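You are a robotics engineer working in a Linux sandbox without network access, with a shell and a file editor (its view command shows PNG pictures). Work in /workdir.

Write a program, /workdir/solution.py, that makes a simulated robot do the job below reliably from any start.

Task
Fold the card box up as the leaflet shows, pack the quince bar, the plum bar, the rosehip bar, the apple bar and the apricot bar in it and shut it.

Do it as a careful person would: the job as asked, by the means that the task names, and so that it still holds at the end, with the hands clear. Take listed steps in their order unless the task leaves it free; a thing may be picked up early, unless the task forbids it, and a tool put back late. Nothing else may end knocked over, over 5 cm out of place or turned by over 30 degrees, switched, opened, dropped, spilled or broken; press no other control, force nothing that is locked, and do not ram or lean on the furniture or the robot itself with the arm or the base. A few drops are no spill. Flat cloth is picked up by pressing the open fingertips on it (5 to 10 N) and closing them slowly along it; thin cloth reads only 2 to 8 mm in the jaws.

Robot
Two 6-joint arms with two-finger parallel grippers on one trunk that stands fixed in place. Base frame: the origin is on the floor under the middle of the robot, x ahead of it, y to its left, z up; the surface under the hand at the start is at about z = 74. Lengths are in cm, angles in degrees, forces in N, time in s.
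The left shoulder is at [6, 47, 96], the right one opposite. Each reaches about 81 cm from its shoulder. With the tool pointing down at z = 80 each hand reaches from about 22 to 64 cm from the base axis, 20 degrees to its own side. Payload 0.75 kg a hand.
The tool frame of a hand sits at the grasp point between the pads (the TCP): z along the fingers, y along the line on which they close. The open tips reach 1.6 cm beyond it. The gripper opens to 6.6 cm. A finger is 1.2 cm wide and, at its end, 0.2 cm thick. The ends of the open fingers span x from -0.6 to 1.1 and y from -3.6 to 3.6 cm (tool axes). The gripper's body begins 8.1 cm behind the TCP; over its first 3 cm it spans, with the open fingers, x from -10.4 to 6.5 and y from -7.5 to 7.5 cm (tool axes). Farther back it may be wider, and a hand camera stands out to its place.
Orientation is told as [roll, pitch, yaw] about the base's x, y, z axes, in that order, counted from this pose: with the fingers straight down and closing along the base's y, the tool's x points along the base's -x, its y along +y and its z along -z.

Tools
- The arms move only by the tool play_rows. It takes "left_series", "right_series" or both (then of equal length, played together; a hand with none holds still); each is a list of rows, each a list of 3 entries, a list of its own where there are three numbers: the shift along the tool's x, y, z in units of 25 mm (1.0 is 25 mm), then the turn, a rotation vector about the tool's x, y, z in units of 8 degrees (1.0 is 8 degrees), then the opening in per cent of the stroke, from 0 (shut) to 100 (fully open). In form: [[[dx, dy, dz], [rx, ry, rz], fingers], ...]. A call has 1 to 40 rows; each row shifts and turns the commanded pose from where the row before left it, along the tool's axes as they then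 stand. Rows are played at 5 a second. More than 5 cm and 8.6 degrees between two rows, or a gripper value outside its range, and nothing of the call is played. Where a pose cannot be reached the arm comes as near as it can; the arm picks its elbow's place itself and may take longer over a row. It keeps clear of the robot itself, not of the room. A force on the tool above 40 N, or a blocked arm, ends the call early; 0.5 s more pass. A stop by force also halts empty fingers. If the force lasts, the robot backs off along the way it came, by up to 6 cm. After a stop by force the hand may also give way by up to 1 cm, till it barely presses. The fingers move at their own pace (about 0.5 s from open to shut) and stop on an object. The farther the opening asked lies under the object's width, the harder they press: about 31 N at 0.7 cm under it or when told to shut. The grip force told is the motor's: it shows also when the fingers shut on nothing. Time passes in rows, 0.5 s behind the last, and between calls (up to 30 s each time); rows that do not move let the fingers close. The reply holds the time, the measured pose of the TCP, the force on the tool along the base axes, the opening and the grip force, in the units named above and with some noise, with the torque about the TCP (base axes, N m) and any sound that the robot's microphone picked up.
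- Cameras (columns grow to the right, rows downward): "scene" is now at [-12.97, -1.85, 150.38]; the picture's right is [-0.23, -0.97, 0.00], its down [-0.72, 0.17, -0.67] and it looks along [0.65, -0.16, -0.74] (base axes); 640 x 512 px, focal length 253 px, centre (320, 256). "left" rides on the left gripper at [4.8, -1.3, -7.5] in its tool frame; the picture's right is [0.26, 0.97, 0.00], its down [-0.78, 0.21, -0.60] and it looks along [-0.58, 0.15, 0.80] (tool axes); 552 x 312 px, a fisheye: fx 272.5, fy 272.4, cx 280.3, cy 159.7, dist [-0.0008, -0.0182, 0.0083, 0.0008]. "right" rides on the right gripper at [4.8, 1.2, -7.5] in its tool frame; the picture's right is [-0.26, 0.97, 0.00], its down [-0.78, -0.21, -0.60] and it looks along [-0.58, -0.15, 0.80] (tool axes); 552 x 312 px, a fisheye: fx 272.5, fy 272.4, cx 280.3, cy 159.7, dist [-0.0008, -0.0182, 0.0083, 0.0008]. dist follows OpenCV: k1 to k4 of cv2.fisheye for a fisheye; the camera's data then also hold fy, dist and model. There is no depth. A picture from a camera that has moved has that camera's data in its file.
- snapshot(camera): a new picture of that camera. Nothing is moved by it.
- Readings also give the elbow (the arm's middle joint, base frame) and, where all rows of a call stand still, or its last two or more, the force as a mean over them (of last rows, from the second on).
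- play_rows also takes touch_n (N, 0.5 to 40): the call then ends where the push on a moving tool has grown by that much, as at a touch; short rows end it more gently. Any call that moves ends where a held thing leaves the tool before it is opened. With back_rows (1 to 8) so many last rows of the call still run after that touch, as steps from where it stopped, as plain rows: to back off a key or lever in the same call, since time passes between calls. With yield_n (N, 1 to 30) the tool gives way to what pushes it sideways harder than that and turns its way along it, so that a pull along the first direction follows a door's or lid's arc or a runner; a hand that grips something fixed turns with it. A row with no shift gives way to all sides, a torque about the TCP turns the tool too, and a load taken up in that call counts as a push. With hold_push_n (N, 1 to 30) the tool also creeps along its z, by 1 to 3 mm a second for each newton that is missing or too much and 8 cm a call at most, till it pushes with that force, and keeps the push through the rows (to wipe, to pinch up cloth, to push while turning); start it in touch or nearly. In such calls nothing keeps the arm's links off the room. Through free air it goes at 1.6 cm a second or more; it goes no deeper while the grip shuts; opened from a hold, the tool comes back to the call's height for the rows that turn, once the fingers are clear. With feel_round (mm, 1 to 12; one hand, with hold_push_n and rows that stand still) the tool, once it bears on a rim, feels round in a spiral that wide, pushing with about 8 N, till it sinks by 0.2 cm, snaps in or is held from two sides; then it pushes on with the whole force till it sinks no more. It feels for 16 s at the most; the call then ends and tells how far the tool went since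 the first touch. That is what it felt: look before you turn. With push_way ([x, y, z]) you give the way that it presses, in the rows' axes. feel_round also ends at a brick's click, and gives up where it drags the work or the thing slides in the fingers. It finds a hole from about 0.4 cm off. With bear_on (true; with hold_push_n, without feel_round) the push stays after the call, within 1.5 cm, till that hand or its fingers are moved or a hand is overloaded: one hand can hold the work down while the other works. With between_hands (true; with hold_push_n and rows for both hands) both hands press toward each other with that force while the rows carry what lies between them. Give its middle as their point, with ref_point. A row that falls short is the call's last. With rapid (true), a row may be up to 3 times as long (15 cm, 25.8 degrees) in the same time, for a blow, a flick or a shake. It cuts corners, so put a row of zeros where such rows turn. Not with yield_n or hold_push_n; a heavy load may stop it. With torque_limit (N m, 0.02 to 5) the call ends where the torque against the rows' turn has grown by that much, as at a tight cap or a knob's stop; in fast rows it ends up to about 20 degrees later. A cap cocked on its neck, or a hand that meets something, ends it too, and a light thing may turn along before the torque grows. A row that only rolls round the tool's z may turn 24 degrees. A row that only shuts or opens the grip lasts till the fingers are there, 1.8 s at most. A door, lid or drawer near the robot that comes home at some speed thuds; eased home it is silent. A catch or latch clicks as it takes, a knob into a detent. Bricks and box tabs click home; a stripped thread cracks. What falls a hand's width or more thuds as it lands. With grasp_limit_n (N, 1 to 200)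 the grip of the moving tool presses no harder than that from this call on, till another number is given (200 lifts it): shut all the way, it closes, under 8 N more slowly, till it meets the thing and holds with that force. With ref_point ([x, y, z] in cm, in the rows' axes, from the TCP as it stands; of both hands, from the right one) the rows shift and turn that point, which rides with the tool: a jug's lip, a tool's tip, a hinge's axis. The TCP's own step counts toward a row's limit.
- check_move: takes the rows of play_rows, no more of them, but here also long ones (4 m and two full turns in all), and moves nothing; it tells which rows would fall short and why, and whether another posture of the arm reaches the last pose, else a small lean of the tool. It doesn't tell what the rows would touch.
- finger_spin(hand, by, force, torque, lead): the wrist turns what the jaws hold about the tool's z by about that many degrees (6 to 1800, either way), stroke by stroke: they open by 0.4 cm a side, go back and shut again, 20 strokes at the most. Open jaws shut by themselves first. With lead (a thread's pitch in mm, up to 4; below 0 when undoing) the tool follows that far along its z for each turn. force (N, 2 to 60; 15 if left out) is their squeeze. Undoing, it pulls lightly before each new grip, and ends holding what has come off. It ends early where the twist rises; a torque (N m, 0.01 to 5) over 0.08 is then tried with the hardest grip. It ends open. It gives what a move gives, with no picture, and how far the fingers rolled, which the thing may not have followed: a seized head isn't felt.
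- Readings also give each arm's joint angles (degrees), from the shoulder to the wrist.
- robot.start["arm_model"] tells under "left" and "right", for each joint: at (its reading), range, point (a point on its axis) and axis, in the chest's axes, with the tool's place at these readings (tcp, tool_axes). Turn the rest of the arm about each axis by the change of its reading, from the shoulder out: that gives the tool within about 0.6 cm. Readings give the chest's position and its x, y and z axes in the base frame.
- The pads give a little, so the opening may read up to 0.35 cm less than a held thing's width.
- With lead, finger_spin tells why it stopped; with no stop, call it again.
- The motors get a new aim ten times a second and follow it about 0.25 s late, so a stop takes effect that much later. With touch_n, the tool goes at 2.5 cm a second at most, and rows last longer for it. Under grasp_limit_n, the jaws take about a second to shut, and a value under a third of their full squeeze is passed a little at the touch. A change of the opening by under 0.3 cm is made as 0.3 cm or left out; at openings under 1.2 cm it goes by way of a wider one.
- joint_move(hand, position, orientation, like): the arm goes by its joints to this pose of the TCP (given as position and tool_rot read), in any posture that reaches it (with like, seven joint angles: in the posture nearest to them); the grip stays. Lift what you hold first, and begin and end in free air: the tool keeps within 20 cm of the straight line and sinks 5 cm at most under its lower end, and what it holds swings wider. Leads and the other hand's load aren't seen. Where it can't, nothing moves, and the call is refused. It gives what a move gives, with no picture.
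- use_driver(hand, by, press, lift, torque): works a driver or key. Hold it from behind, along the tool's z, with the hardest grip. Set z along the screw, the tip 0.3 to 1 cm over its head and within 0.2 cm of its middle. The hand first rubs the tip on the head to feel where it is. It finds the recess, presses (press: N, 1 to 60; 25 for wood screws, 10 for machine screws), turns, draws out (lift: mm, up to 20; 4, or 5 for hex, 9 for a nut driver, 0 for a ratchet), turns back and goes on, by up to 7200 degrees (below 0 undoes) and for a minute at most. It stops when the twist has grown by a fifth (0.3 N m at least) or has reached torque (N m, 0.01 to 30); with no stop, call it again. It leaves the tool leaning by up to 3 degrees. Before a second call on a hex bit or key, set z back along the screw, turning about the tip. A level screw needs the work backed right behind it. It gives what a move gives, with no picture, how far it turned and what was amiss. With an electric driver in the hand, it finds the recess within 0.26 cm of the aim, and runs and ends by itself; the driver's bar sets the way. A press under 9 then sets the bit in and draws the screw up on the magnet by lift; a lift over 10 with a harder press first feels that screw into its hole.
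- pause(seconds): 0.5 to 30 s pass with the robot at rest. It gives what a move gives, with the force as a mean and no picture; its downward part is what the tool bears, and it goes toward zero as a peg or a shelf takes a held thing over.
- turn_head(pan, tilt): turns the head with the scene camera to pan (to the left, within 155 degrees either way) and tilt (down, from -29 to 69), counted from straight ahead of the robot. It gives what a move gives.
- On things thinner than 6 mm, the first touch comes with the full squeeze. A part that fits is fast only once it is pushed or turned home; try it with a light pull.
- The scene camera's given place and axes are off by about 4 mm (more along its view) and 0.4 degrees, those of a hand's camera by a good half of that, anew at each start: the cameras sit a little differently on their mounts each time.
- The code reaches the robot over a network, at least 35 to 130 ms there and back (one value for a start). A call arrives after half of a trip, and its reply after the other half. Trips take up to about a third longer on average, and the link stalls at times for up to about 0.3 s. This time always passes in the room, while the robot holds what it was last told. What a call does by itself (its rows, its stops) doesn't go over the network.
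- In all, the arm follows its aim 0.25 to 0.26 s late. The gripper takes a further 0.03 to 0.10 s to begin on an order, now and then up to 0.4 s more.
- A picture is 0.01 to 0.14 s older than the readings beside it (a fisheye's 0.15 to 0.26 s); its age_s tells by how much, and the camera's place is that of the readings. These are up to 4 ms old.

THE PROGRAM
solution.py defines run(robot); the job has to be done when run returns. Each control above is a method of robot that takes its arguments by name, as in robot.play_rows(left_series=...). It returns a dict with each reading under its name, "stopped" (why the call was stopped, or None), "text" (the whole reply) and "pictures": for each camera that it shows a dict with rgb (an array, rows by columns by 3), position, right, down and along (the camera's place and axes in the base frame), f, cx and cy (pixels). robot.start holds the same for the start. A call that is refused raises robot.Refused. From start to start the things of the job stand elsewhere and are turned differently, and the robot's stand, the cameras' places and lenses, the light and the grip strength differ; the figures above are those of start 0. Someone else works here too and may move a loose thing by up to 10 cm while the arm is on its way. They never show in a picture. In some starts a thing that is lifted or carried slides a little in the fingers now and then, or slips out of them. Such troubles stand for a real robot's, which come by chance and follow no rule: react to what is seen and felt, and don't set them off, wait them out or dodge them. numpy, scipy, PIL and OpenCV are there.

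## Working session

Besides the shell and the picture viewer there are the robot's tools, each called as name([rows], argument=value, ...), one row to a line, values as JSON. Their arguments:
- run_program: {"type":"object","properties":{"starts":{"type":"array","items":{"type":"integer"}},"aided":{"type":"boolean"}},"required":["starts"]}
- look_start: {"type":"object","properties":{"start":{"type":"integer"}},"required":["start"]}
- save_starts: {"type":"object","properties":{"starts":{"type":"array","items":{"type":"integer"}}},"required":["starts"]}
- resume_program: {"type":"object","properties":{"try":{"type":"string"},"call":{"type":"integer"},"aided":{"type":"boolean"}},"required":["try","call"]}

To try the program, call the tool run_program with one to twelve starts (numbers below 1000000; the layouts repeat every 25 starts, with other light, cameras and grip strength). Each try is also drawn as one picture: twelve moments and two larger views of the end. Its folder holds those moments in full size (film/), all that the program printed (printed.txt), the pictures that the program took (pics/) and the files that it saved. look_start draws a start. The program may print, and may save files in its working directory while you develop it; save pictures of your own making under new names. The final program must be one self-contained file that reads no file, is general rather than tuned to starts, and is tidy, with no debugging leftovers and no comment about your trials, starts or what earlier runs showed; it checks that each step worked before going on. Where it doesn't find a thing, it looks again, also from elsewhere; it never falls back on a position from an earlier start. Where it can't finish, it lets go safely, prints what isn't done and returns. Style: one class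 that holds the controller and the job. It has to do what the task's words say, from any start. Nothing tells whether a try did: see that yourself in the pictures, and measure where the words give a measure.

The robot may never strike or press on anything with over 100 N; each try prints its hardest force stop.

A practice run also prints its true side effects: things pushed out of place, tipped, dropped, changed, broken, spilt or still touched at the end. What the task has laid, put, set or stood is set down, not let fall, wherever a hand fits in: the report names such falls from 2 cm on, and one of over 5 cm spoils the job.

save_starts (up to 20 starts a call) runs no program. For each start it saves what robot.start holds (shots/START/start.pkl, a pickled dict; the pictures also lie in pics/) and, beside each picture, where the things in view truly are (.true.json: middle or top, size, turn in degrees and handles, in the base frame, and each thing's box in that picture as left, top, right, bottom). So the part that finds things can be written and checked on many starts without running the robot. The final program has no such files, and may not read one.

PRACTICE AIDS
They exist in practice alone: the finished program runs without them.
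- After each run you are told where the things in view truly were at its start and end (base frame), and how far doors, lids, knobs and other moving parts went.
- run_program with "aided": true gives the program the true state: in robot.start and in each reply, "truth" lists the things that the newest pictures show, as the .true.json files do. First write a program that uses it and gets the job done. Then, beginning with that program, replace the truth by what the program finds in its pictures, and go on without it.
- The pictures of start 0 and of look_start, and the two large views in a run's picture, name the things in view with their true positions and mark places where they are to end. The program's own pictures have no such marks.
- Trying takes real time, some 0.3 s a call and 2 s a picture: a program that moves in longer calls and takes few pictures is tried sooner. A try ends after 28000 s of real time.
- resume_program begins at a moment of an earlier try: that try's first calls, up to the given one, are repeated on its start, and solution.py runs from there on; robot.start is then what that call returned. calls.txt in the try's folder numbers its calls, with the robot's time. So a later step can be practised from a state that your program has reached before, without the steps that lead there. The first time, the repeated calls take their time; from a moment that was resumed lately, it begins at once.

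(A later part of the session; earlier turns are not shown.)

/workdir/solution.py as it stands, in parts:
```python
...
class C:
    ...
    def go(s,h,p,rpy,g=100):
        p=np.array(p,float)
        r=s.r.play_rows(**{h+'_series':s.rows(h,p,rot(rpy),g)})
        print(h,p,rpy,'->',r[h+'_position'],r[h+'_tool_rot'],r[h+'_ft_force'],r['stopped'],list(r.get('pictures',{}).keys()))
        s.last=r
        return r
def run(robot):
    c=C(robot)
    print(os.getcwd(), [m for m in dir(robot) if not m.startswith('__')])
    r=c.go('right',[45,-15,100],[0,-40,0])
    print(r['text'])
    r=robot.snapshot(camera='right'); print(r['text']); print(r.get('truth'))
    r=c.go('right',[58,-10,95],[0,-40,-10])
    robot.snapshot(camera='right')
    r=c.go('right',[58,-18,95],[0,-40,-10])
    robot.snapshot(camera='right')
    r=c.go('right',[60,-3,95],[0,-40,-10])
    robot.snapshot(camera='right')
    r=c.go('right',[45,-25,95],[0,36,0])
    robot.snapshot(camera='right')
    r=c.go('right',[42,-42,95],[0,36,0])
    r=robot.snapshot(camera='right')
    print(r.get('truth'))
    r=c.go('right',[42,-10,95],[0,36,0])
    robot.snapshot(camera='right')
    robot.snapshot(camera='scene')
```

run_program(starts=[0], aided=true)

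```text
start 0: the program ran to its end; ended at 16 s after 15 calls; force stops 0; side effects: none; picture: runs/003_start0/film.png
truly, at the start (base frame, cm): card box middle [47.4, -21.2, 74.1], turned 168.0 degrees; quince bar middle [35.8, 7.6, 74.9], turned 151.0 degrees; card box inside top [47.4, -21.4, 74.3], turned 168.0 degrees; plum bar middle [47.7, 9.8, 74.9], turned -104.0 degrees; rosehip bar middle [33.4, 19.8, 74.9], turned -144.0 degrees; apple bar middle [51.9, 27.9, 74.9], turned -105.0 degrees; apricot bar middle [38.4, 29.1, 74.9], turned 132.0 degrees; card box right front ear middle [38.9, -7.3, 74.1], turned to 0.0 degrees (shut 90.0, open 0.0); card box right side middle [36.4, -18.9, 74.1], turned to 0.0 degrees (shut 90.0, open 0.0); card box front wall middle [49.8, -9.7, 74.1], turned to -0.0 degrees (shut 90.0, open 0.0); card box wall top middle [50.3, -7.4, 74.1], turned to 0.0 degrees (shut 90.0, open 0.0); card box inner wall middle [50.7, -5.1, 74.1], turned to 0.0 degrees (shut 90.0, open 0.0); card box right back ear middle [34.1, -30.4, 74.1], turned to 0.0 degrees (shut 90.0, open 0.0); card box back wall middle [45.0, -32.7, 74.1], turned to -0.0 degrees (shut 90.0, open 0.0); card box left front ear middle [60.8, -11.9, 74.1], turned to 0.0 degrees (shut 90.0, open 0.0); card box left side middle [58.4, -23.5, 74.1], turned to 0.0 degrees (shut 90.0, open 0.0)
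truly, at the end (base frame, cm): card box middle [47.4, -21.2, 74.1], turned 168.0 degrees; quince bar middle [35.8, 7.6, 74.9], turned 151.0 degrees; card box inside top [47.4, -21.4, 74.3], turned 168.0 degrees; plum bar middle [47.7, 9.8, 74.9], turned -104.0 degrees; rosehip bar middle [33.4, 19.8, 74.9], turned -144.0 degrees; apple bar middle [51.9, 27.9, 74.9], turned -105.0 degrees; apricot bar middle [38.4, 29.1, 74.9], turned 132.0 degrees; card box right side middle [36.4, -18.9, 74.1], turned to 0.0 degrees (shut 90.0, open 0.0); card box right front ear middle [38.9, -7.3, 74.1], turned to 0.0 degrees (shut 90.0, open 0.0); card box front wall middle [49.8, -9.7, 74.1], turned to -0.0 degrees (shut 90.0, open 0.0); card box wall top middle [50.3, -7.4, 74.1], turned to 0.0 degrees (shut 90.0, open 0.0); card box inner wall middle [50.7, -5.1, 74.1], turned to 0.0 degrees (shut 90.0, open 0.0); card box right back ear middle [34.1, -30.4, 74.1], turned to 0.0 degrees (shut 90.0, open 0.0); card box back wall middle [45.0, -32.7, 74.1], turned to -0.0 degrees (shut 90.0, open 0.0); card box left side middle [58.4, -23.5, 74.1], turned to 0.0 degrees (shut 90.0, open 0.0); card box left front ear middle [60.8, -11.9, 74.1], turned to 0.0 degrees (shut 90.0, open 0.0)
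truly, parts that move: card box right front ear turns from 90 (shut) to 0 (open) degrees: 0 at the start, 0 to 0 on the way, 0 at the end; card box right side turns from 90 (shut) to 0 (open) degrees: 0 at the start, 0 to 0 on the way, 0 at the end; card box front wall turns from 90 (shut) to 0 (open) degrees: -0 at the start, -0 to -0 on the way, -0 at the end; card box wall top turns from 90 (shut) to 0 (open) degrees: 0 at the start, 0 to 0 on the way, 0 at the end; card box inner wall turns from 90 (shut) to 0 (open) degrees: 0 at the start, 0 to 0 on the way, 0 at the end; card box right back ear turns from 90 (shut) to 0 (open) degrees: 0 at the start, 0 to 0 on the way, 0 at the end; card box back wall turns from 90 (shut) to 0 (open) degrees: -0 at the start, -0 to -0 on the way, -0 at the end; card box left front ear turns from 90 (shut) to 0 (open) degrees: 0 at the start, 0 to 0 on the way, 0 at the end
.8]}, {'name': 'card box inside', 'top': [47.4, -21.4, 74.3], 'size': [15.6, 15.6], 'yaw': 168.0}, {'name': 'plum bar', 'centre': [47.7, 9.8, 74.9], 'size': [4.4, 5.8, 1.8], 'yaw': -104.0, 'tilt': 0, 'foot_top_z': [74.0, 75.8]}, {'name': 'rosehip bar', 'centre': [33.4, 19.8, 74.9], 'size': [4.4, 5.8, 1.8], 'yaw': -144.0, 'tilt': 0, 'foot_top_z': [74.0, 75.8]}, {'name': 'apple bar', 'centre': [51.9, 27.9, 74.9], 'size': [4.4, 5.8, 1.8], 'yaw': -105.0, 'tilt': 0, 'foot_top_z': [74.0, 75.8]}, {'name': 'apricot bar', 'centre': [38.4, 29.1, 74.9], 'size': [4.4, 5.8, 1.8], 'yaw': 132.0, 'tilt': 0, 'foot_top_z': [74.0, 75.8]}, {'name': 'card box lid', 'centre': [42.7, -43.7, 74.1], 'moves': 'turns', 'axis': [-0.98, 0.2, 0.0], 'pivot': [44.6, -34.7, 74.1], 'now': 0.0, 'shut_open': [90.0, 0.0]}, {'name': 'card box lid flap', 'centre': [40.6, -54.2, 74.1], 'handles': [[40.4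, -55.1, 74.1]], 'moves': 'turns', 'axis': [-0.98, 0.2, 0.0], 'pivot': [40.9, -52.6, 74.1], 'now': 0.0, 'shut_open': [90.0, 0.0]}, {'name': 'card box right lid wing', 'centre': [32.6, -41.9, 74.1], 'handles': [[31.5, -42.5, 74.1]], 'moves': 'turns', 'axis': [0.2, 0.98, 0.0], 'pivot': [34.2, -41.9, 74.1], 'now': 0.0, 'shut_open': [90.0, 0.0]}, {'name': 'card box left lid wing', 'centre': [52.7, -46.0, 74.1], 'handles': [[53.5, -47.1, 74.1]], 'moves': 'turns', 'axis': [-0.2, -0.98, 0.0], 'pivot': [51.3, -45.4, 74.1], 'now': 0.0, 'shut_open': [90.0, 0.0]}, {'name': 'card box back wall', 'centre': [45.0, -32.7, 74.1], 'moves': 'turns', 'axis': [-0.98, 0.2, 0.0], 'pivot': [45.4, -30.7, 74.1], 'now': -0.0, 'shut_open': [90.0, 0.0]}, {'name': 'card box right back ear', 'centre': [34.1, -30.4, 74.1], 'handles': [[34.1, -32.1, 74.1]], 'moves': 'turns', 'axis': [-0.98, 0.2, 0.0], 'pivot': [34.5, -28.1, 74.1], 'now': 0.0, 'shut_open': [90.0, 0.0]}, {'name': 'card box left back ear', 'centre': [56.0, -34.9, 74.1], 'handles': [[54.8, -36.4, 74.1]], 'moves': 'turns', 'axis': [-0.98, 0.2, 0.0], 'pivot': [56.5, -32.6, 74.1], 'now': 0.0, 'shut_open': [90.0, 0.0]}, {'name': 'card box right side', 'centre': [36.4, -18.9, 74.1], 'moves': 'turns', 'axis': [0.2, 0.98, 0.0], 'pivot': [38.4, -19.4, 74.1], 'now': 0.0, 'shut_open': [90.0, 0.0]}, {'name': 'card box left side', 'centre': [58.4, -23.5, 74.1], 'moves': 'turns', 'axis': [-0.2, -0.98, 0.0], 'pivot': [56.4, -23.1, 74.1], 'now': 0.0, 'shut_open': [90.0, 0.0]}]
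right [ 42. -10.  95.] [0, 36, 0] -> [41.48, -14.2, 95.24] [0.4, 36.3, 0.4] [-19.9, -13.1, -3.4] None []
```

```bash
cd /workdir/runs/003_start0; ls . pics film; cut -c1-400 printed.txt; cat calls.txt | cut -c1-200
```

```text
.:
calls.txt
film
film.png
pics
printed.txt
solution.py

film:
00_0s.png
01_0s.png
02_6s.png
03_6s.png
04_11s.png
05_11s.png
06_16s.png
07_16s.png
08_16s.png
09_16s.png
10_16s.png
11_16s.png

pics:
000_left.json
000_left.png
000_right.json
000_right.png
000_scene.json
000_scene.png
002_right.json
002_right.png
004_right.json
004_right.png
007_right.json
007_right.png
009_right.json
009_right.png
012_right.json
012_right.png
014_right.json
014_right.png
017_right.json
017_right.png
018_scene.json
018_scene.png
/workdir/runs/003_start0 ['Refused', '_answer', '_n', 'start']
right [ 45. -15. 100.] [0, -40, 0] -> [44.86, -14.7, 99.58] [-0.2, -39.1, 0.2] [7.6, 10.0, 0.2] None []
clock: 2.2
left_position: [32.35, 14.25, 105.24]
left_tool_rot: [0.9, 0.7, -0.2]
left_ft_force: [-0.8, 1.1, 0.0]
left_ft_torque: [0.07, -0.04, 0.07]
left_gripper_width: 6.59
left_finger_force: 0.1
left_joint angles: [51.2, 12.8, 0.0, 74.8, 0.0, 93.6, 50.9]
left_elbow: [13.79, 37.32, 123.91]
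right_position: [44.86, -14.7, 99.58]
right_tool_rot: [-0.2, -39.1, 0.2]
right_ft_force: [7.6, 10.0, 0.2]
right_ft_torque: [-0.08, 0.11, -0.02]
right_gripper_width: 6.59
right_finger_force: 0.2
right_joint angles: [50.9, 13.7, 0.0, 93.0, -37.9, 52.9, 68.7]
right_elbow: [14.09, -37.0, 123.69]
right joints allow a turn about the tool's z of: [100.0, -240.0]
chest position: [-0.0, -0.01, 96.01]
chest axes: [[1.0, 0.0, 0.0], [0.0, 1.0, 0.0], [0.0, 0.0, 1.0]]
head pan, tilt: [-13.5, 48.1]
taken
[{'name': 'card box', 'centre': [47.4, -21.2, 74.1], 'size': [18.3, 19.3, 0.3], 'yaw': 168.0, 'tilt': 0, 'foot_top_z': [74.0, 74.3]}, {'name': 'quince bar', 'centre': [35.8, 7.6, 74.9], 'size': [4.4, 5.8, 1.8], 'yaw': 151.0, 'tilt': 0, 'foot_top_z': [74.0, 75.8]}, {'name': 'card box inside', 'top': [47.4, -21.4, 74.3], 'size': [15.6, 15.6], 'yaw': 168.0}, {'name': 'plum bar', 'centre': [47.7, 9.8,
right [ 58. -10.  95.] [0, -40, -10] -> [57.67, -9.91, 94.79] [0.3, -39.4, -10.1] [-14.6, -14.8, -2.2] None []
right [ 58. -18.  95.] [0, -40, -10] -> [57.9, -17.77, 93.85] [-0.2, -38.8, -9.8] [14.0, 10.6, -0.8] None []
right [60. -3. 95.] [0, -40, -10] -> [59.28, -6.95, 94.9] [0.3, -39.5, -10.3] [-13.4, -12.7, -2.2] None []
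right [ 45. -25.  95.] [0, 36, 0] -> [44.65, -28.74, 94.36] [0.3, 36.5, -0.2] [14.9, 5.9, 0.6] None []
right [ 42. -42.  95.] [0, 36, 0] -> [41.54, -45.73, 94.27] [1.4, 36.9, 0.5] [14.1, 0.6, -0.2] None []
[{'name': 'card box', 'centre': [47.4, -21.2, 74.1], 'size': [18.3, 19.3, 0.3], 'yaw': 168.0, 'tilt': 0, 'foot_top_z': [74.0, 74.3]}, {'name': 'quince bar', 'centre': [35.8, 7.6, 74.9], 'size': [4.4, 5.8, 1.8], 'yaw': 151.0, 'tilt': 0, 'foot_top_z': [74.0, 75.8]}, {'name': 'card box inside', 'top': [47.4, -21.4, 74.3], 'size': [15.6, 15.6], 'yaw': 168.0}, {'name': 'plum bar', 'centre': [47.7, 9.8,
right [ 42. -10.  95.] [0, 36, 0] -> [41.48, -14.2, 95.24] [0.4, 36.3, 0.4] [-19.9, -13.1, -3.4] None []
1 2.2 s play_rows
2 2.3 s snapshot
3 4.1 s play_rows
4 4.2 s snapshot
5 5.6 s play_rows
6 5.7 s snapshot
7 7.5 s play_rows
8 7.6 s snapshot
9 10.8 s play_rows
10 10.9 s snapshot
11 12.9 s play_rows
12 13.0 s snapshot
13 16.2 s play_rows
14 16.3 s snapshot
15 16.4 s snapshot
```

View /workdir/runs/003_start0/film.png

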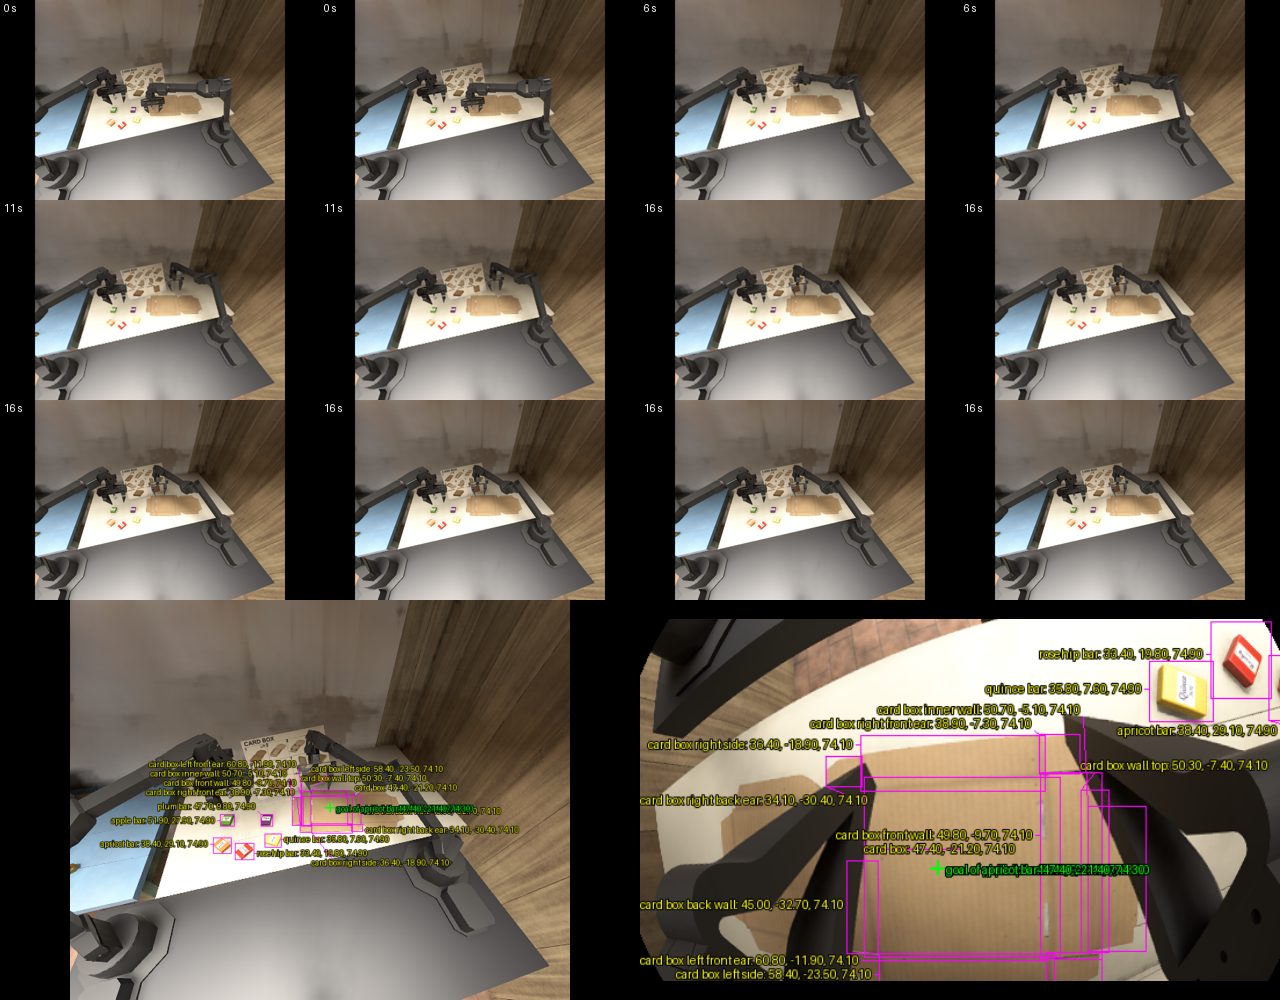

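```bash
cd /workdir/runs/003_start0/pics; python3 -c "
from PIL import Image
W=Image.new('RGB',(552*2*2,312*2*2))
for i,n in enumerate(['002','004','007','009']):
    im=Image.open(n+'_right.png').rotate(180).resize((1104,624),Image.LANCZOS)
    W.paste(im,((i%2)*1104,(i//2)*624))
W.save('/tmp/a.png')
"
```

```text
(no output)
```

View /tmp/a.png

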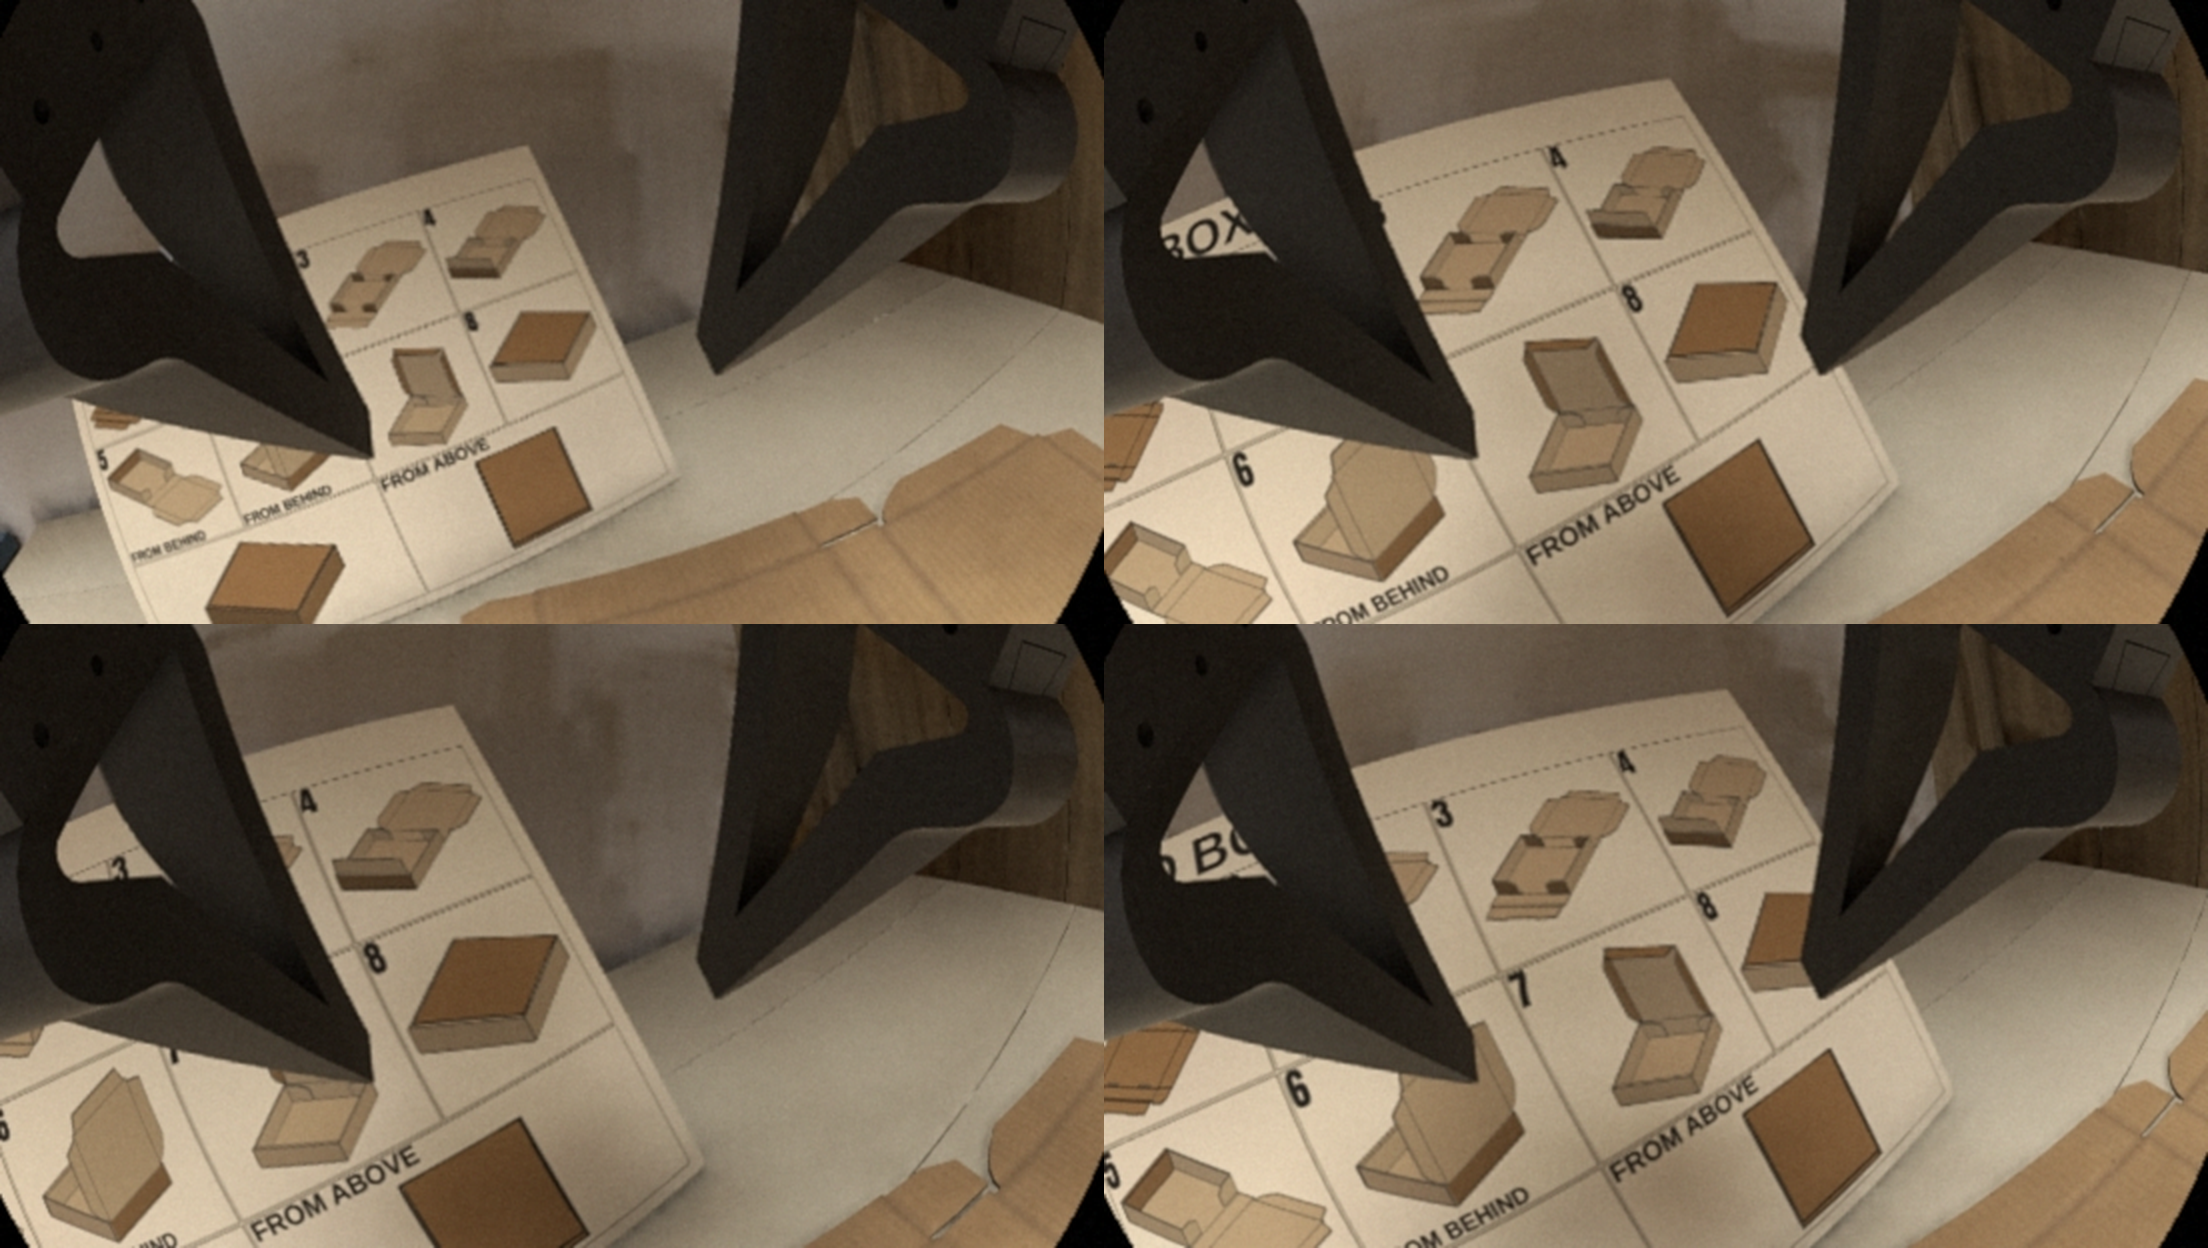

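```bash
cd /workdir && python3 - <<'EOF'
s=open('solution.py').read()
i=s.index('def run(robot)')
s=s[:i]+'''def run(robot):
    c=C(robot)
    c.go('left',[32,35,105],[0,0,0])
    c.go('right',[45,-15,100],[0,-40,0])
    for p in ([64,8,93],[64,0,93],[64,-8,93],[65,-8,86],[65,0,86],[65,8,86]):
        c.go('right',p,[0,-40,-10]); robot.pause(seconds=0.5)
        robot.snapshot(camera='right')
    c.go('right',[45,-10,95],[0,0,0])
    for p in ([45,-10,84],[34,-8,84],[32,-28,84],[44,-32,84],[42,-50,84],[30,-46,84]):
        c.go('right',p,[0,15,0]); robot.pause(seconds=0.5)
        robot.snapshot(camera='right')
'''
open('solution.py','w').write(s)
EOF
```

```text
(no output)
```

run_program(starts=[0])

```text
start 0: the program ran to its end; ended at 42 s after 39 calls; force stops 0; side effects: none; picture: runs/004_start0/film.png
truly, at the start (base frame, cm): card box middle [47.4, -21.2, 74.1], turned 168.0 degrees; quince bar middle [35.8, 7.6, 74.9], turned 151.0 degrees; card box inside top [47.4, -21.4, 74.3], turned 168.0 degrees; plum bar middle [47.7, 9.8, 74.9], turned -104.0 degrees; rosehip bar middle [33.4, 19.8, 74.9], turned -144.0 degrees; apple bar middle [51.9, 27.9, 74.9], turned -105.0 degrees; apricot bar middle [38.4, 29.1, 74.9], turned 132.0 degrees; card box right front ear middle [38.9, -7.3, 74.1], turned to 0.0 degrees (shut 90.0, open 0.0); card box right side middle [36.4, -18.9, 74.1], turned to 0.0 degrees (shut 90.0, open 0.0); card box front wall middle [49.8, -9.7, 74.1], turned to -0.0 degrees (shut 90.0, open 0.0); card box wall top middle [50.3, -7.4, 74.1], turned to 0.0 degrees (shut 90.0, open 0.0); card box inner wall middle [50.7, -5.1, 74.1], turned to 0.0 degrees (shut 90.0, open 0.0); card box right back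 ear middle [34.1, -30.4, 74.1], turned to 0.0 degrees (shut 90.0, open 0.0); card box back wall middle [45.0, -32.7, 74.1], turned to -0.0 degrees (shut 90.0, open 0.0); card box left front ear middle [60.8, -11.9, 74.1], turned to 0.0 degrees (shut 90.0, open 0.0); card box left side middle [58.4, -23.5, 74.1], turned to 0.0 degrees (shut 90.0, open 0.0)
truly, at the end (base frame, cm): card box middle [47.4, -21.2, 74.1], turned 168.0 degrees; quince bar middle [35.8, 7.6, 74.9], turned 151.0 degrees; card box inside top [47.4, -21.4, 74.3], turned 168.0 degrees; plum bar middle [47.7, 9.8, 74.9], turned -104.0 degrees; rosehip bar middle [33.4, 19.8, 74.9], turned -144.0 degrees; apple bar middle [51.9, 27.9, 74.9], turned -105.0 degrees; apricot bar middle [38.4, 29.1, 74.9], turned 132.0 degrees; card box lid flap middle [40.6, -54.2, 74.1], turned to 0.0 degrees (shut 90.0, open 0.0); card box right lid wing middle [32.6, -41.9, 74.1], turned to 0.0 degrees (shut 90.0, open 0.0); card box lid middle [42.7, -43.7, 74.1], turned to 0.0 degrees (shut 90.0, open 0.0); card box right back ear middle [34.1, -30.4, 74.1], turned to 0.0 degrees (shut 90.0, open 0.0); card box left lid wing middle [52.7, -46.0, 74.1], turned to 0.0 degrees (shut 90.0, open 0.0); card box back wall middle [45.0, -32.7, 74.1], turned to -0.0 degrees (shut 90.0, open 0.0); card box left back ear middle [56.0, -34.9, 74.1], turned to 0.0 degrees (shut 90.0, open 0.0); card box right side middle [36.4, -18.9, 74.1], turned to 0.0 degrees (shut 90.0, open 0.0)
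truly, parts that move: card box right front ear turns from 90 (shut) to 0 (open) degrees: 0 at the start, 0 to 0 on the way, 0 at the end; card box right side turns from 90 (shut) to 0 (open) degrees: 0 at the start, 0 to 0 on the way, 0 at the end; card box front wall turns from 90 (shut) to 0 (open) degrees: -0 at the start, -0 to -0 on the way, -0 at the end; card box wall top turns from 90 (shut) to 0 (open) degrees: 0 at the start, 0 to 0 on the way, 0 at the end; card box inner wall turns from 90 (shut) to 0 (open) degrees: 0 at the start, 0 to 0 on the way, 0 at the end; card box right back ear turns from 90 (shut) to 0 (open) degrees: 0 at the start, 0 to 0 on the way, 0 at the end; card box back wall turns from 90 (shut) to 0 (open) degrees: -0 at the start, -0 to -0 on the way, -0 at the end; card box left front ear turns from 90 (shut) to 0 (open) degrees: 0 at the start, 0 to 0 on the way, 0 at the end
left [ 32.  35. 105.] [0, 0, 0] -> [31.96, 35.03, 104.98] [-0.3, 0.1, 0.2] [7.7, -3.8, 3.7] None []
right [ 45. -15. 100.] [0, -40, 0] -> [44.88, -14.8, 99.41] [0.1, -39.2, -0.2] [8.6, 9.8, 1.3] None []
right [64.  8. 93.] [0, -40, -10] -> [55.44, -2.78, 96.2] [0.2, -39.6, -5.9] [-8.0, -10.7, -0.2] None []
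right [64.  0. 93.] [0, -40, -10] -> [55.67, -10.3, 95.17] [-0.7, -38.8, -4.9] [14.2, 14.6, 0.7] None []
right [64. -8. 93.] [0, -40, -10] -> [56.52, -18.27, 95.16] [0.2, -38.8, -6.0] [11.7, 10.6, -1.1] None []
right [65. -8. 86.] [0, -40, -10] -> [57.42, -17.93, 89.74] [1.0, -39.8, -5.9] [1.7, 2.0, 4.0] None []
right [65.  0. 86.] [0, -40, -10] -> [56.61, -10.47, 89.1] [0.1, -39.4, -5.5] [-12.0, -11.1, 0.2] None []
right [65.  8. 86.] [0, -40, -10] -> [56.13, -2.36, 88.94] [0.0, -39.4, -5.6] [-15.5, -19.8, -1.2] None []
right [ 45. -10.  95.] [0, 0, 0] -> [37.88, -21.64, 97.91] [0.2, 0.2, 4.4] [8.8, 7.9, 1.2] None []
right [ 45. -10.  84.] [0, 15, 0] -> [37.24, -21.79, 87.34] [0.1, 15.2, 4.6] [-10.6, -6.0, 0.1] None []
right [34. -8. 84.] [0, 15, 0] -> [26.81, -20.73, 87.19] [0.1, 15.0, 4.9] [8.1, 7.1, -1.8] None []
right [ 32. -28.  84.] [0, 15, 0] -> [26.25, -40.44, 87.13] [0.9, 14.9, 4.5] [8.0, 2.9, -0.7] None []
right [ 44. -32.  84.] [0, 15, 0] -> [38.13, -43.59, 86.83] [1.1, 15.2, 4.6] [-9.3, -0.6, 0.0] None []
right [ 42. -50.  84.] [0, 15, 0] -> [37.69, -61.42, 86.45] [1.8, 15.1, 4.7] [-9.1, 4.0, -0.2] None []
right [ 30. -46.  84.] [0, 15, 0] -> [25.9, -58.39, 86.63] [1.7, 14.9, 4.9] [7.2, -3.1, -1.5] None []
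```

```bash
cd /workdir/runs/004_start0/pics; ls *.png | tr '\n' ' '; cat > /workdir/dev/rect.py <<'EOF'
import numpy as np, json, cv2
from PIL import Image
def load(path):
    c=json.load(open(path[:-4]+'.json')); c['rgb']=np.array(Image.open(path).convert('RGB')); return c
def project(c,P):
    M=np.array([c['right'],c['down'],c['along']])
    q=(np.asarray(P,float)-np.array(c['position']))@M.T
    if 'dist' in c:
        r=np.hypot(q[...,0],q[...,1]); th=np.arctan2(r,q[...,2]); k=c['dist']
        td=th*(1+k[0]*th**2+k[1]*th**4+k[2]*th**6+k[3]*th**8)
        s=td/np.maximum(r,1e-9)
        return np.stack([c['cx']+c['f']*s*q[...,0],c['cy']+c['fy']*s*q[...,1]],-1)
    z=np.where(q[...,2]>1e-3,q[...,2],1e-3)
    return np.stack([c['cx']+c['f']*q[...,0]/z,c['cy']+c['f']*q[...,1]/z],-1)
def rect(c,o,u,v,w,h,s):
    "o top-left corner, u to right, v down; w,h cm; s px/cm"
    X,Y=np.meshgrid(np.arange(int(w*s))/s,np.arange(int(h*s))/s)
    P=np.array(o)+X[...,None]*np.array(u)+Y[...,None]*np.array(v)
    px=project(c,P).astype(np.float32)
    return cv2.remap(c['rgb'],px[...,0]-0.5,px[...,1]-0.5,cv2.INTER_CUBIC)
EOF
python3 -c "
from PIL import Image
import glob
fs=sorted(glob.glob('*_right.png'))[1:]
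W=Image.new('RGB',(552*3,312*4))
for i,n in enumerate(fs):
    im=Image.open(n).rotate(180)
    W.paste(im,((i%3)*552,(i//3)*312))
W.save('/tmp/a.png')
"
```

```text
000_left.png 000_right.png 000_scene.png 006_right.png 009_right.png 013_right.png 016_right.png 020_right.png 023_right.png 028_right.png 032_right.png 035_right.png 039_right.png 042_right.png 046_right.png 
```

View /tmp/a.png

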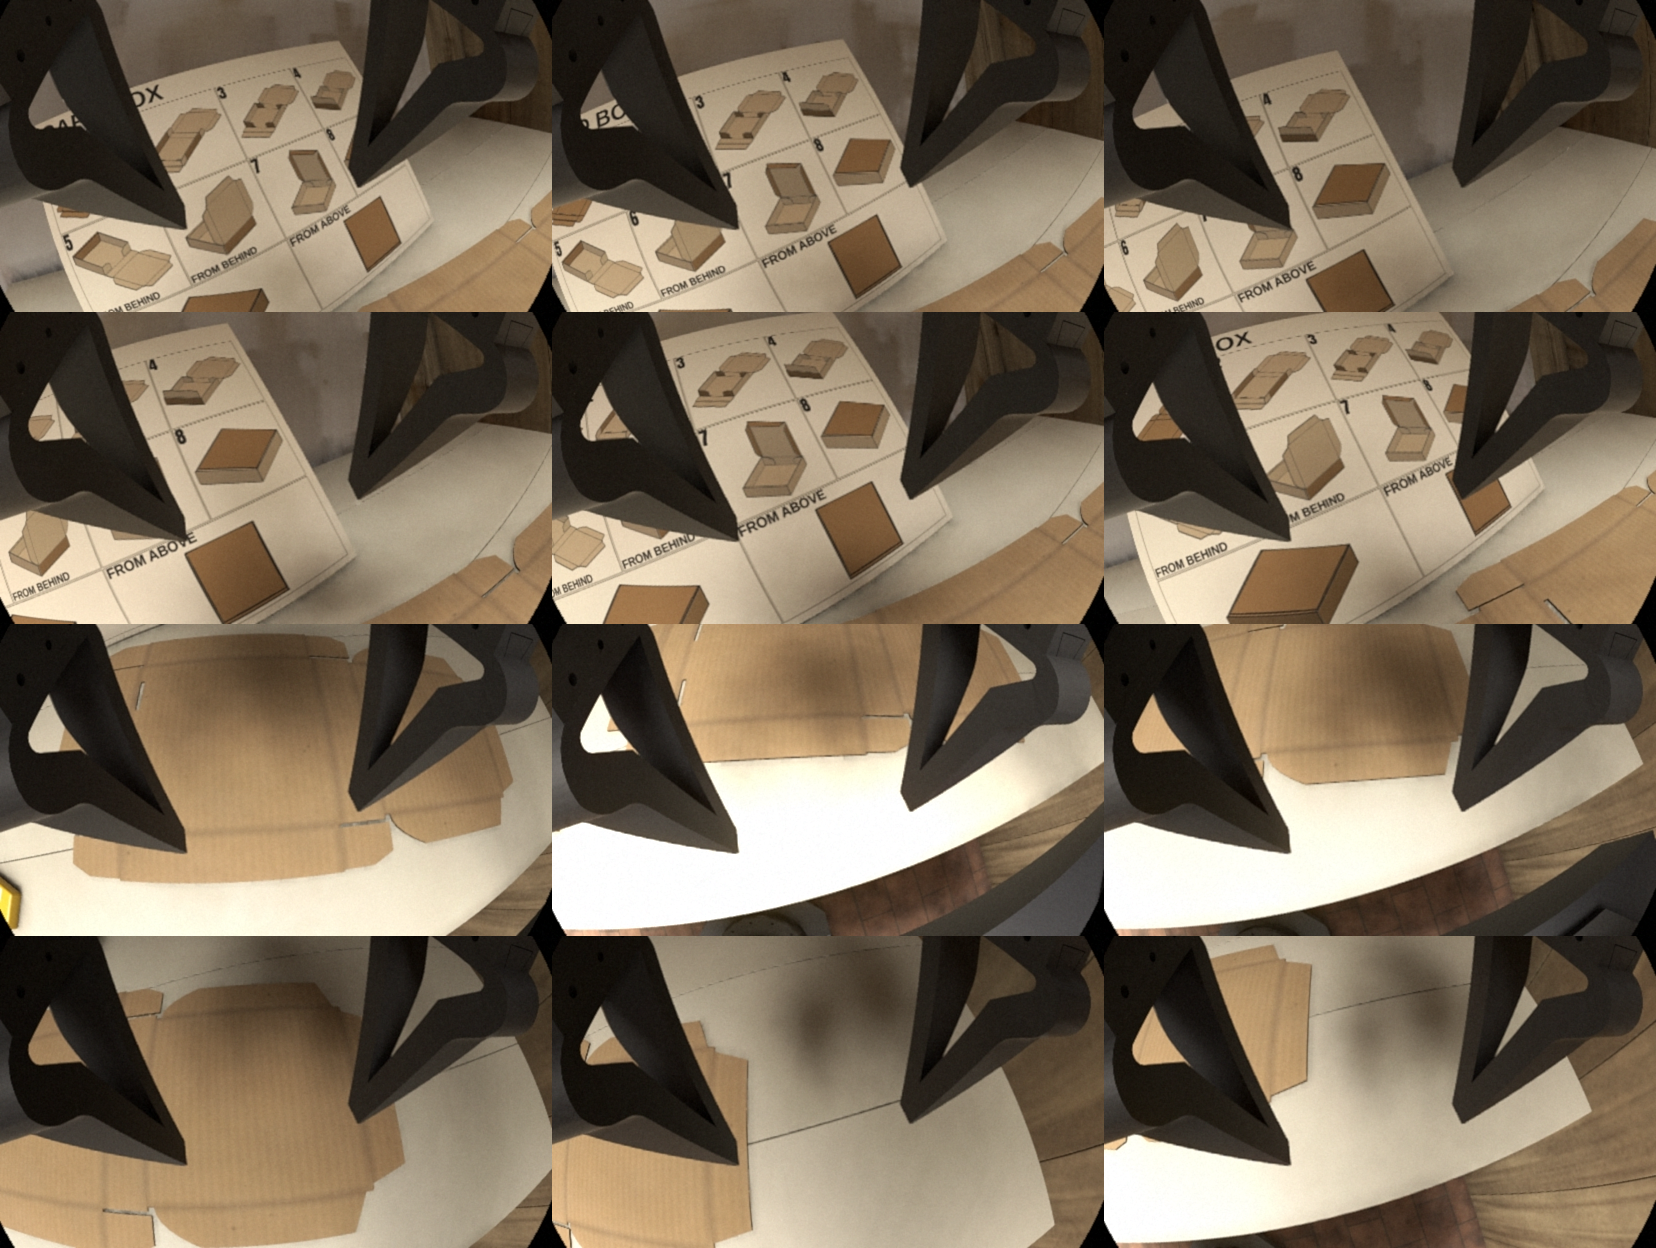

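```bash
cd /workdir && cat > dev/lib0.py <<'EOF'
import numpy as np, time, os, pickle
from scipy.spatial.transform import Rotation as Rot
np.set_printoptions(precision=2,suppress=True,linewidth=200)
R0=np.diag([-1.,1,-1])
def rot(rpy): return Rot.from_euler('xyz',rpy,degrees=True).as_matrix()@R0
def rpy_of(R): return Rot.from_matrix(R@R0).as_euler('xyz',degrees=True)
def rv(v): return Rot.from_rotvec(np.radians(v)).as_matrix()
def rvec(R): return np.degrees(Rot.from_matrix(R).as_rotvec())
def unit(v): v=np.asarray(v,float); return v/np.linalg.norm(v)
class Log:
    def __init__(s,robot):
        s._r=robot; s.start=robot.start; s.Refused=robot.Refused; s.log=[('start',{}, {k:v for k,v in robot.start.items() if k!='pictures'})]
    def __getattr__(s,name):
        f=getattr(s._r,name)
        def g(**kw):
            r=f(**kw)
            s.log.append((name,kw,{k:v for k,v in r.items() if k!='pictures'}))
            return r
        return g
    def save(s): pickle.dump(s.log,open('log.pkl','wb'))
class C:
    def __init__(s,robot):
        s.r=robot; s.last=robot.start
        s.cmd={h:s.meas(h) for h in('left','right')}
        s.g={'left':100,'right':100}
    def meas(s,h): return np.array(s.last[h+'_position']),rot(s.last[h+'_tool_rot'])
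    def rows(s,h,way,step=2.5,astep=6):
        p0,Ra=s.cmd[h]; g0=s.g[h]; out=[]
        for p,R,g in way:
            p=np.array(p,float)
            r=rvec(Ra.T@R)
            n=int(max(np.linalg.norm(p-p0)/step,np.linalg.norm(r)/astep)-1e-6)+1
            for i in range(n):
                Ri=Ra@rv(r*i/n)
                out.append([list(Ri.T@(p-p0)/n/2.5),list(r/n/8),float(g0+(g-g0)*(i+1)/n)])
            p0,Ra,g0=p,R,g
        s.cmd[h]=(p0,Ra); s.g[h]=g0
        return out
    def path(s,h,way,step=2.5,astep=6,quiet=False,**kw):
        rows=s.rows(h,way,step,astep)
        for i in range(0,len(rows),40):
            r=s.r.play_rows(**{h+'_series':rows[i:i+40]},**kw); s.last=r
            if r['stopped']: break
        p,R=s.meas(h)
        if not quiet: print(len(s.r.log)-1,h,'cmd',s.cmd[h][0],'err',p-s.cmd[h][0],rvec(R@s.cmd[h][1].T),'F',r[h+'_ft_force'],'w',r[h+'_gripper_width'],r['stopped'])
        if r['stopped']: s.cmd[h]=(p,R)
        return r
    def go(s,h,p,R=None,g=None,**kw):
        return s.path(h,[(p,s.cmd[h][1] if R is None else R,s.g[h] if g is None else g)],**kw)
def run(robot):
    robot=Log(robot)
    try: main(robot)
    finally: robot.save()
EOF
cat > dev/e1.py <<'EOF'
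def main(robot):
    c=C(robot)
    c.go('left',[32,35,100],rot([0,0,0]),0)
    c.go('right',[40,-12,85],rot([0,0,0]),0)
    p=np.array([40,-12,85.])
    for ax in range(3):
        d=np.eye(3)[ax]
        for k in (0.3,0.6,0.9,1.2,2,1.7,1.4,1.1,0.8,0.5,0):
            c.go('right',p+k*d)
    r=c.go('right',[40,-12,77]); print(r['text']); print(r.get('truth') and len(r['truth']))
    r=c.go('right',[40,-12,73],touch_n=5,step=0.3); print(r['text'])
    r=robot.pause(seconds=1); print(r['text'])
    c.last=r
    p=c.cmd['right'][0].copy()
    for k in (0,0.3,0.6,0.9,1.2,0.6,0,-0.5,-1,-2):
        c.go('right',p-[0,0,k])
    r=robot.snapshot(camera='right')
    r=c.go('right',[40,-12,76.5])
    r=c.go('right',[40,-12,76.5],hold_push_n=5); print(r['text'])
    r=c.path('right',[([40,-12,76.5],rot([0,0,0]),0)]*10,hold_push_n=5); print(r['text'])
    r=c.go('right',[38,-6,76.5],hold_push_n=5,step=0.5); print(r['text']); print(r.get('truth')[0])
    r=c.go('right',[38,-6,80]); print(r['text'])
    r=robot.snapshot(camera='scene'); print(r.get('truth')[0])
EOF
cat dev/lib0.py dev/e1.py > solution.py
```

```text
(no output)
```

run_program(starts=[13], aided=true)

```text
start 13: the program ran to its end; ended at 53 s after 55 calls; force stops 0; side effects: none; picture: runs/005_start13/film.png
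truly, at the start (base frame, cm): card box middle [39.9, -11.9, 74.1], turned -167.0 degrees; quince bar middle [30.2, 12.1, 74.9], turned -94.0 degrees; card box inside top [40.0, -12.0, 74.3], turned -167.0 degrees; plum bar middle [52.4, 24.4, 74.9], turned -158.0 degrees; rosehip bar middle [45.9, 14.6, 74.9], turned -54.0 degrees; apple bar middle [32.7, 23.3, 74.9], turned -172.0 degrees; apricot bar middle [59.1, -1.7, 74.9], turned -130.0 degrees; card box right front ear middle [26.3, -2.9, 74.1], turned to 0.0 degrees (shut 90.0, open 0.0); card box front wall middle [37.2, -0.5, 74.1], turned to -0.0 degrees (shut 90.0, open 0.0); card box wall top middle [36.7, 1.9, 74.1], turned to 0.0 degrees (shut 90.0, open 0.0); card box right side middle [29.0, -14.5, 74.1], turned to 0.0 degrees (shut 90.0, open 0.0); card box inner wall middle [36.1, 4.1, 74.1], turned to 0.0 degrees (shut 90.0, open 0.0); card box left front ear middle [48.1, 2.3, 74.1], turned to 0.0 degrees (shut 90.0, open 0.0); card box right back ear middle [31.7, -25.8, 74.1], turned to 0.0 degrees (shut 90.0, open 0.0); card box left side middle [50.8, -9.3, 74.1], turned to 0.0 degrees (shut 90.0, open 0.0); card box back wall middle [42.6, -23.3, 74.1], turned to -0.0 degrees (shut 90.0, open 0.0)
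truly, at the end (base frame, cm): card box middle [39.6, -7.5, 74.2], turned -167.0 degrees; quince bar middle [30.2, 12.1, 74.9], turned -94.0 degrees; card box inside top [39.7, -7.7, 74.3], turned -167.0 degrees; plum bar middle [52.4, 24.4, 74.9], turned -158.0 degrees; rosehip bar middle [45.9, 14.6, 74.9], turned -54.0 degrees; apple bar middle [32.7, 23.3, 74.9], turned -172.0 degrees; apricot bar middle [59.1, -1.7, 74.9], turned -130.0 degrees; card box right side middle [28.7, -10.1, 74.2], turned to 0.0 degrees (shut 90.0, open 0.0); card box front wall middle [37.0, 3.9, 74.2], turned to 0.0 degrees (shut 90.0, open 0.0); card box wall top middle [36.4, 6.2, 74.2], turned to 0.0 degrees (shut 90.0, open 0.0); card box left side middle [50.6, -5.0, 74.2], turned to 0.0 degrees (shut 90.0, open 0.0); card box back wall middle [42.3, -19.0, 74.1], turned to -0.0 degrees (shut 90.0, open 0.0); card box right front ear middle [26.0, 1.5, 74.2], turned to 0.0 degrees (shut 90.0, open 0.0); card box inner wall middle [35.9, 8.5, 74.2], turned to 0.0 degrees (shut 90.0, open 0.0); card box left front ear middle [47.9, 6.6, 74.2], turned to 0.0 degrees (shut 90.0, open 0.0); card box right back ear middle [31.4, -21.4, 74.2], turned to 0.0 degrees (shut 90.0, open 0.0)
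truly, parts that move: card box right front ear turns from 90 (shut) to 0 (open) degrees: 0 at the start, 0 to 0 on the way, 0 at the end; card box front wall turns from 90 (shut) to 0 (open) degrees: -0 at the start, -0 to -0 on the way, 0 at the end; card box wall top turns from 90 (shut) to 0 (open) degrees: 0 at the start, 0 to 0 on the way, 0 at the end; card box right side turns from 90 (shut) to 0 (open) degrees: 0 at the start, 0 to 0 on the way, 0 at the end; card box inner wall turns from 90 (shut) to 0 (open) degrees: 0 at the start, 0 to 0 on the way, 0 at the end; card box left front ear turns from 90 (shut) to 0 (open) degrees: 0 at the start, 0 to 0 on the way, 0 at the end; card box right back ear turns from 90 (shut) to 0 (open) degrees: 0 at the start, 0 to 0 on the way, 0 at the end; card box left side turns from 90 (shut) to 0 (open) degrees: 0 at the start, 0 to 0 on the way, 0 at the end
l_rot: [0.1, 0.0, 0.3]
right_ft_force: [-7.2, -7.4, 8.6]
right_mean force: [-8.21, -8.12, 8.1]
right_ft_torque: [-0.2, 0.2, -0.01]
right_gripper_width: 0.0
right_finger_force: 24.6
right_joint angles: [46.0, 42.7, 0.0, 84.3, 0.1, 53.0, 45.7]
right_elbow: [23.21, -29.19, 114.01]
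right joints allow a turn about the tool's z of: [130.0, -220.0]
chest position: [-0.01, 0.01, 96.01]
chest axes: [[1.0, 0.0, 0.0001], [0.0, 1.0, 0.0], [-0.0001, 0.0, 1.0]]
head pan, tilt: [2.0, 46.8]
53 right cmd [38.  -6.  76.5] err [ 1.12 -0.77 -0.46] [ 0.1 -0.7 -0.6] F [-6.1, -13.0, 9.1] w 0.0 None
clock: 52.1
left_position: [32.01, 34.84, 99.9]
left_tool_rot: [-0.3, 0.0, 0.3]
left_ft_force: [1.3, -1.0, -0.1]
left_ft_torque: [-0.01, 0.02, -0.02]
left_gripper_width: 0.0
left_finger_force: 25.7
left_joint angles: [24.9, -12.3, 0.0, 115.2, 0.3, 77.0, 25.0]
left_elbow: [5.5, 47.2, 126.58]
right_position: [39.12, -6.77, 76.04]
right_tool_rot: [0.1, -0.7, -0.6]
right_ft_force: [-6.1, -13.0, 9.1]
right_ft_torque: [0.07, 0.0, 0.13]
right_gripper_width: 0.0
right_finger_force: 24.6
right_joint angles: [50.7, 48.1, 0.0, 73.2, -0.5, 58.3, 51.6]
right_elbow: [22.7, -26.61, 111.6]
right joints allow a turn about the tool's z of: [120.0, -220.0]
chest position: [-0.01, 0.01, 96.01]
chest axes: [[1.0, 0.0, 0.0001], [0.0, 1.0, 0.0], [-0.0001, 0.0, 1.0]]
head pan, tilt: [2.0, 46.8]
{'name': 'card box', 'centre': [39.7, -7.6, 74.1], 'size': [18.3, 19.3, 0.3], 'yaw': -167.0, 'tilt': 0, 'foot_top_z': [74.0, 74.3]}
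54 right cmd [38. -6. 80.] err [-0.26 -0.57 -2.51] [-1.3   0.8   0.31] F [2.0, 0.3, -6.3] w 0.0 None
clock: 53.1
left_position: [32.01, 34.84, 99.9]
left_tool_rot: [-0.3, 0.0, 0.3]
left_ft_force: [1.2, -0.3, 0.6]
left_ft_torque: [0.02, 0.06, 0.01]
left_gripper_width: 0.0
left_finger_force: 25.4
left_joint angles: [24.9, -12.3, 0.0, 115.2, 0.3, 77.0, 25.0]
left_elbow: [5.5, 47.2, 126.58]
right_position: [37.74, -6.57, 77.49]
right_tool_rot: [-1.3, 0.8, 0.3]
right_ft_force: [2.0, 0.3, -6.3]
right_ft_torque: [0.06, -0.12, 0.16]
right_gripper_width: 0.0
right_finger_force: 24.6
right_joint angles: [51.9, 46.5, 0.0, 73.1, -0.2, 61.9, 51.7]
right_elbow: [22.02, -26.6, 112.28]
right joints allow a turn about the tool's z of: [120.0, -220.0]
chest position: [0.0, 0.01, 96.01]
chest axes: [[1.0, 0.0, 0.0], [0.0, 1.0, 0.0], [0.0, 0.0, 1.0]]
head pan, tilt: [2.0, 46.8]
{'name': 'card box', 'centre': [39.6, -7.5, 74.2], 'size': [18.3, 19.3, 0.3], 'yaw': -167.0, 'tilt': 0, 'foot_top_z': [74.0, 74.3]}
```

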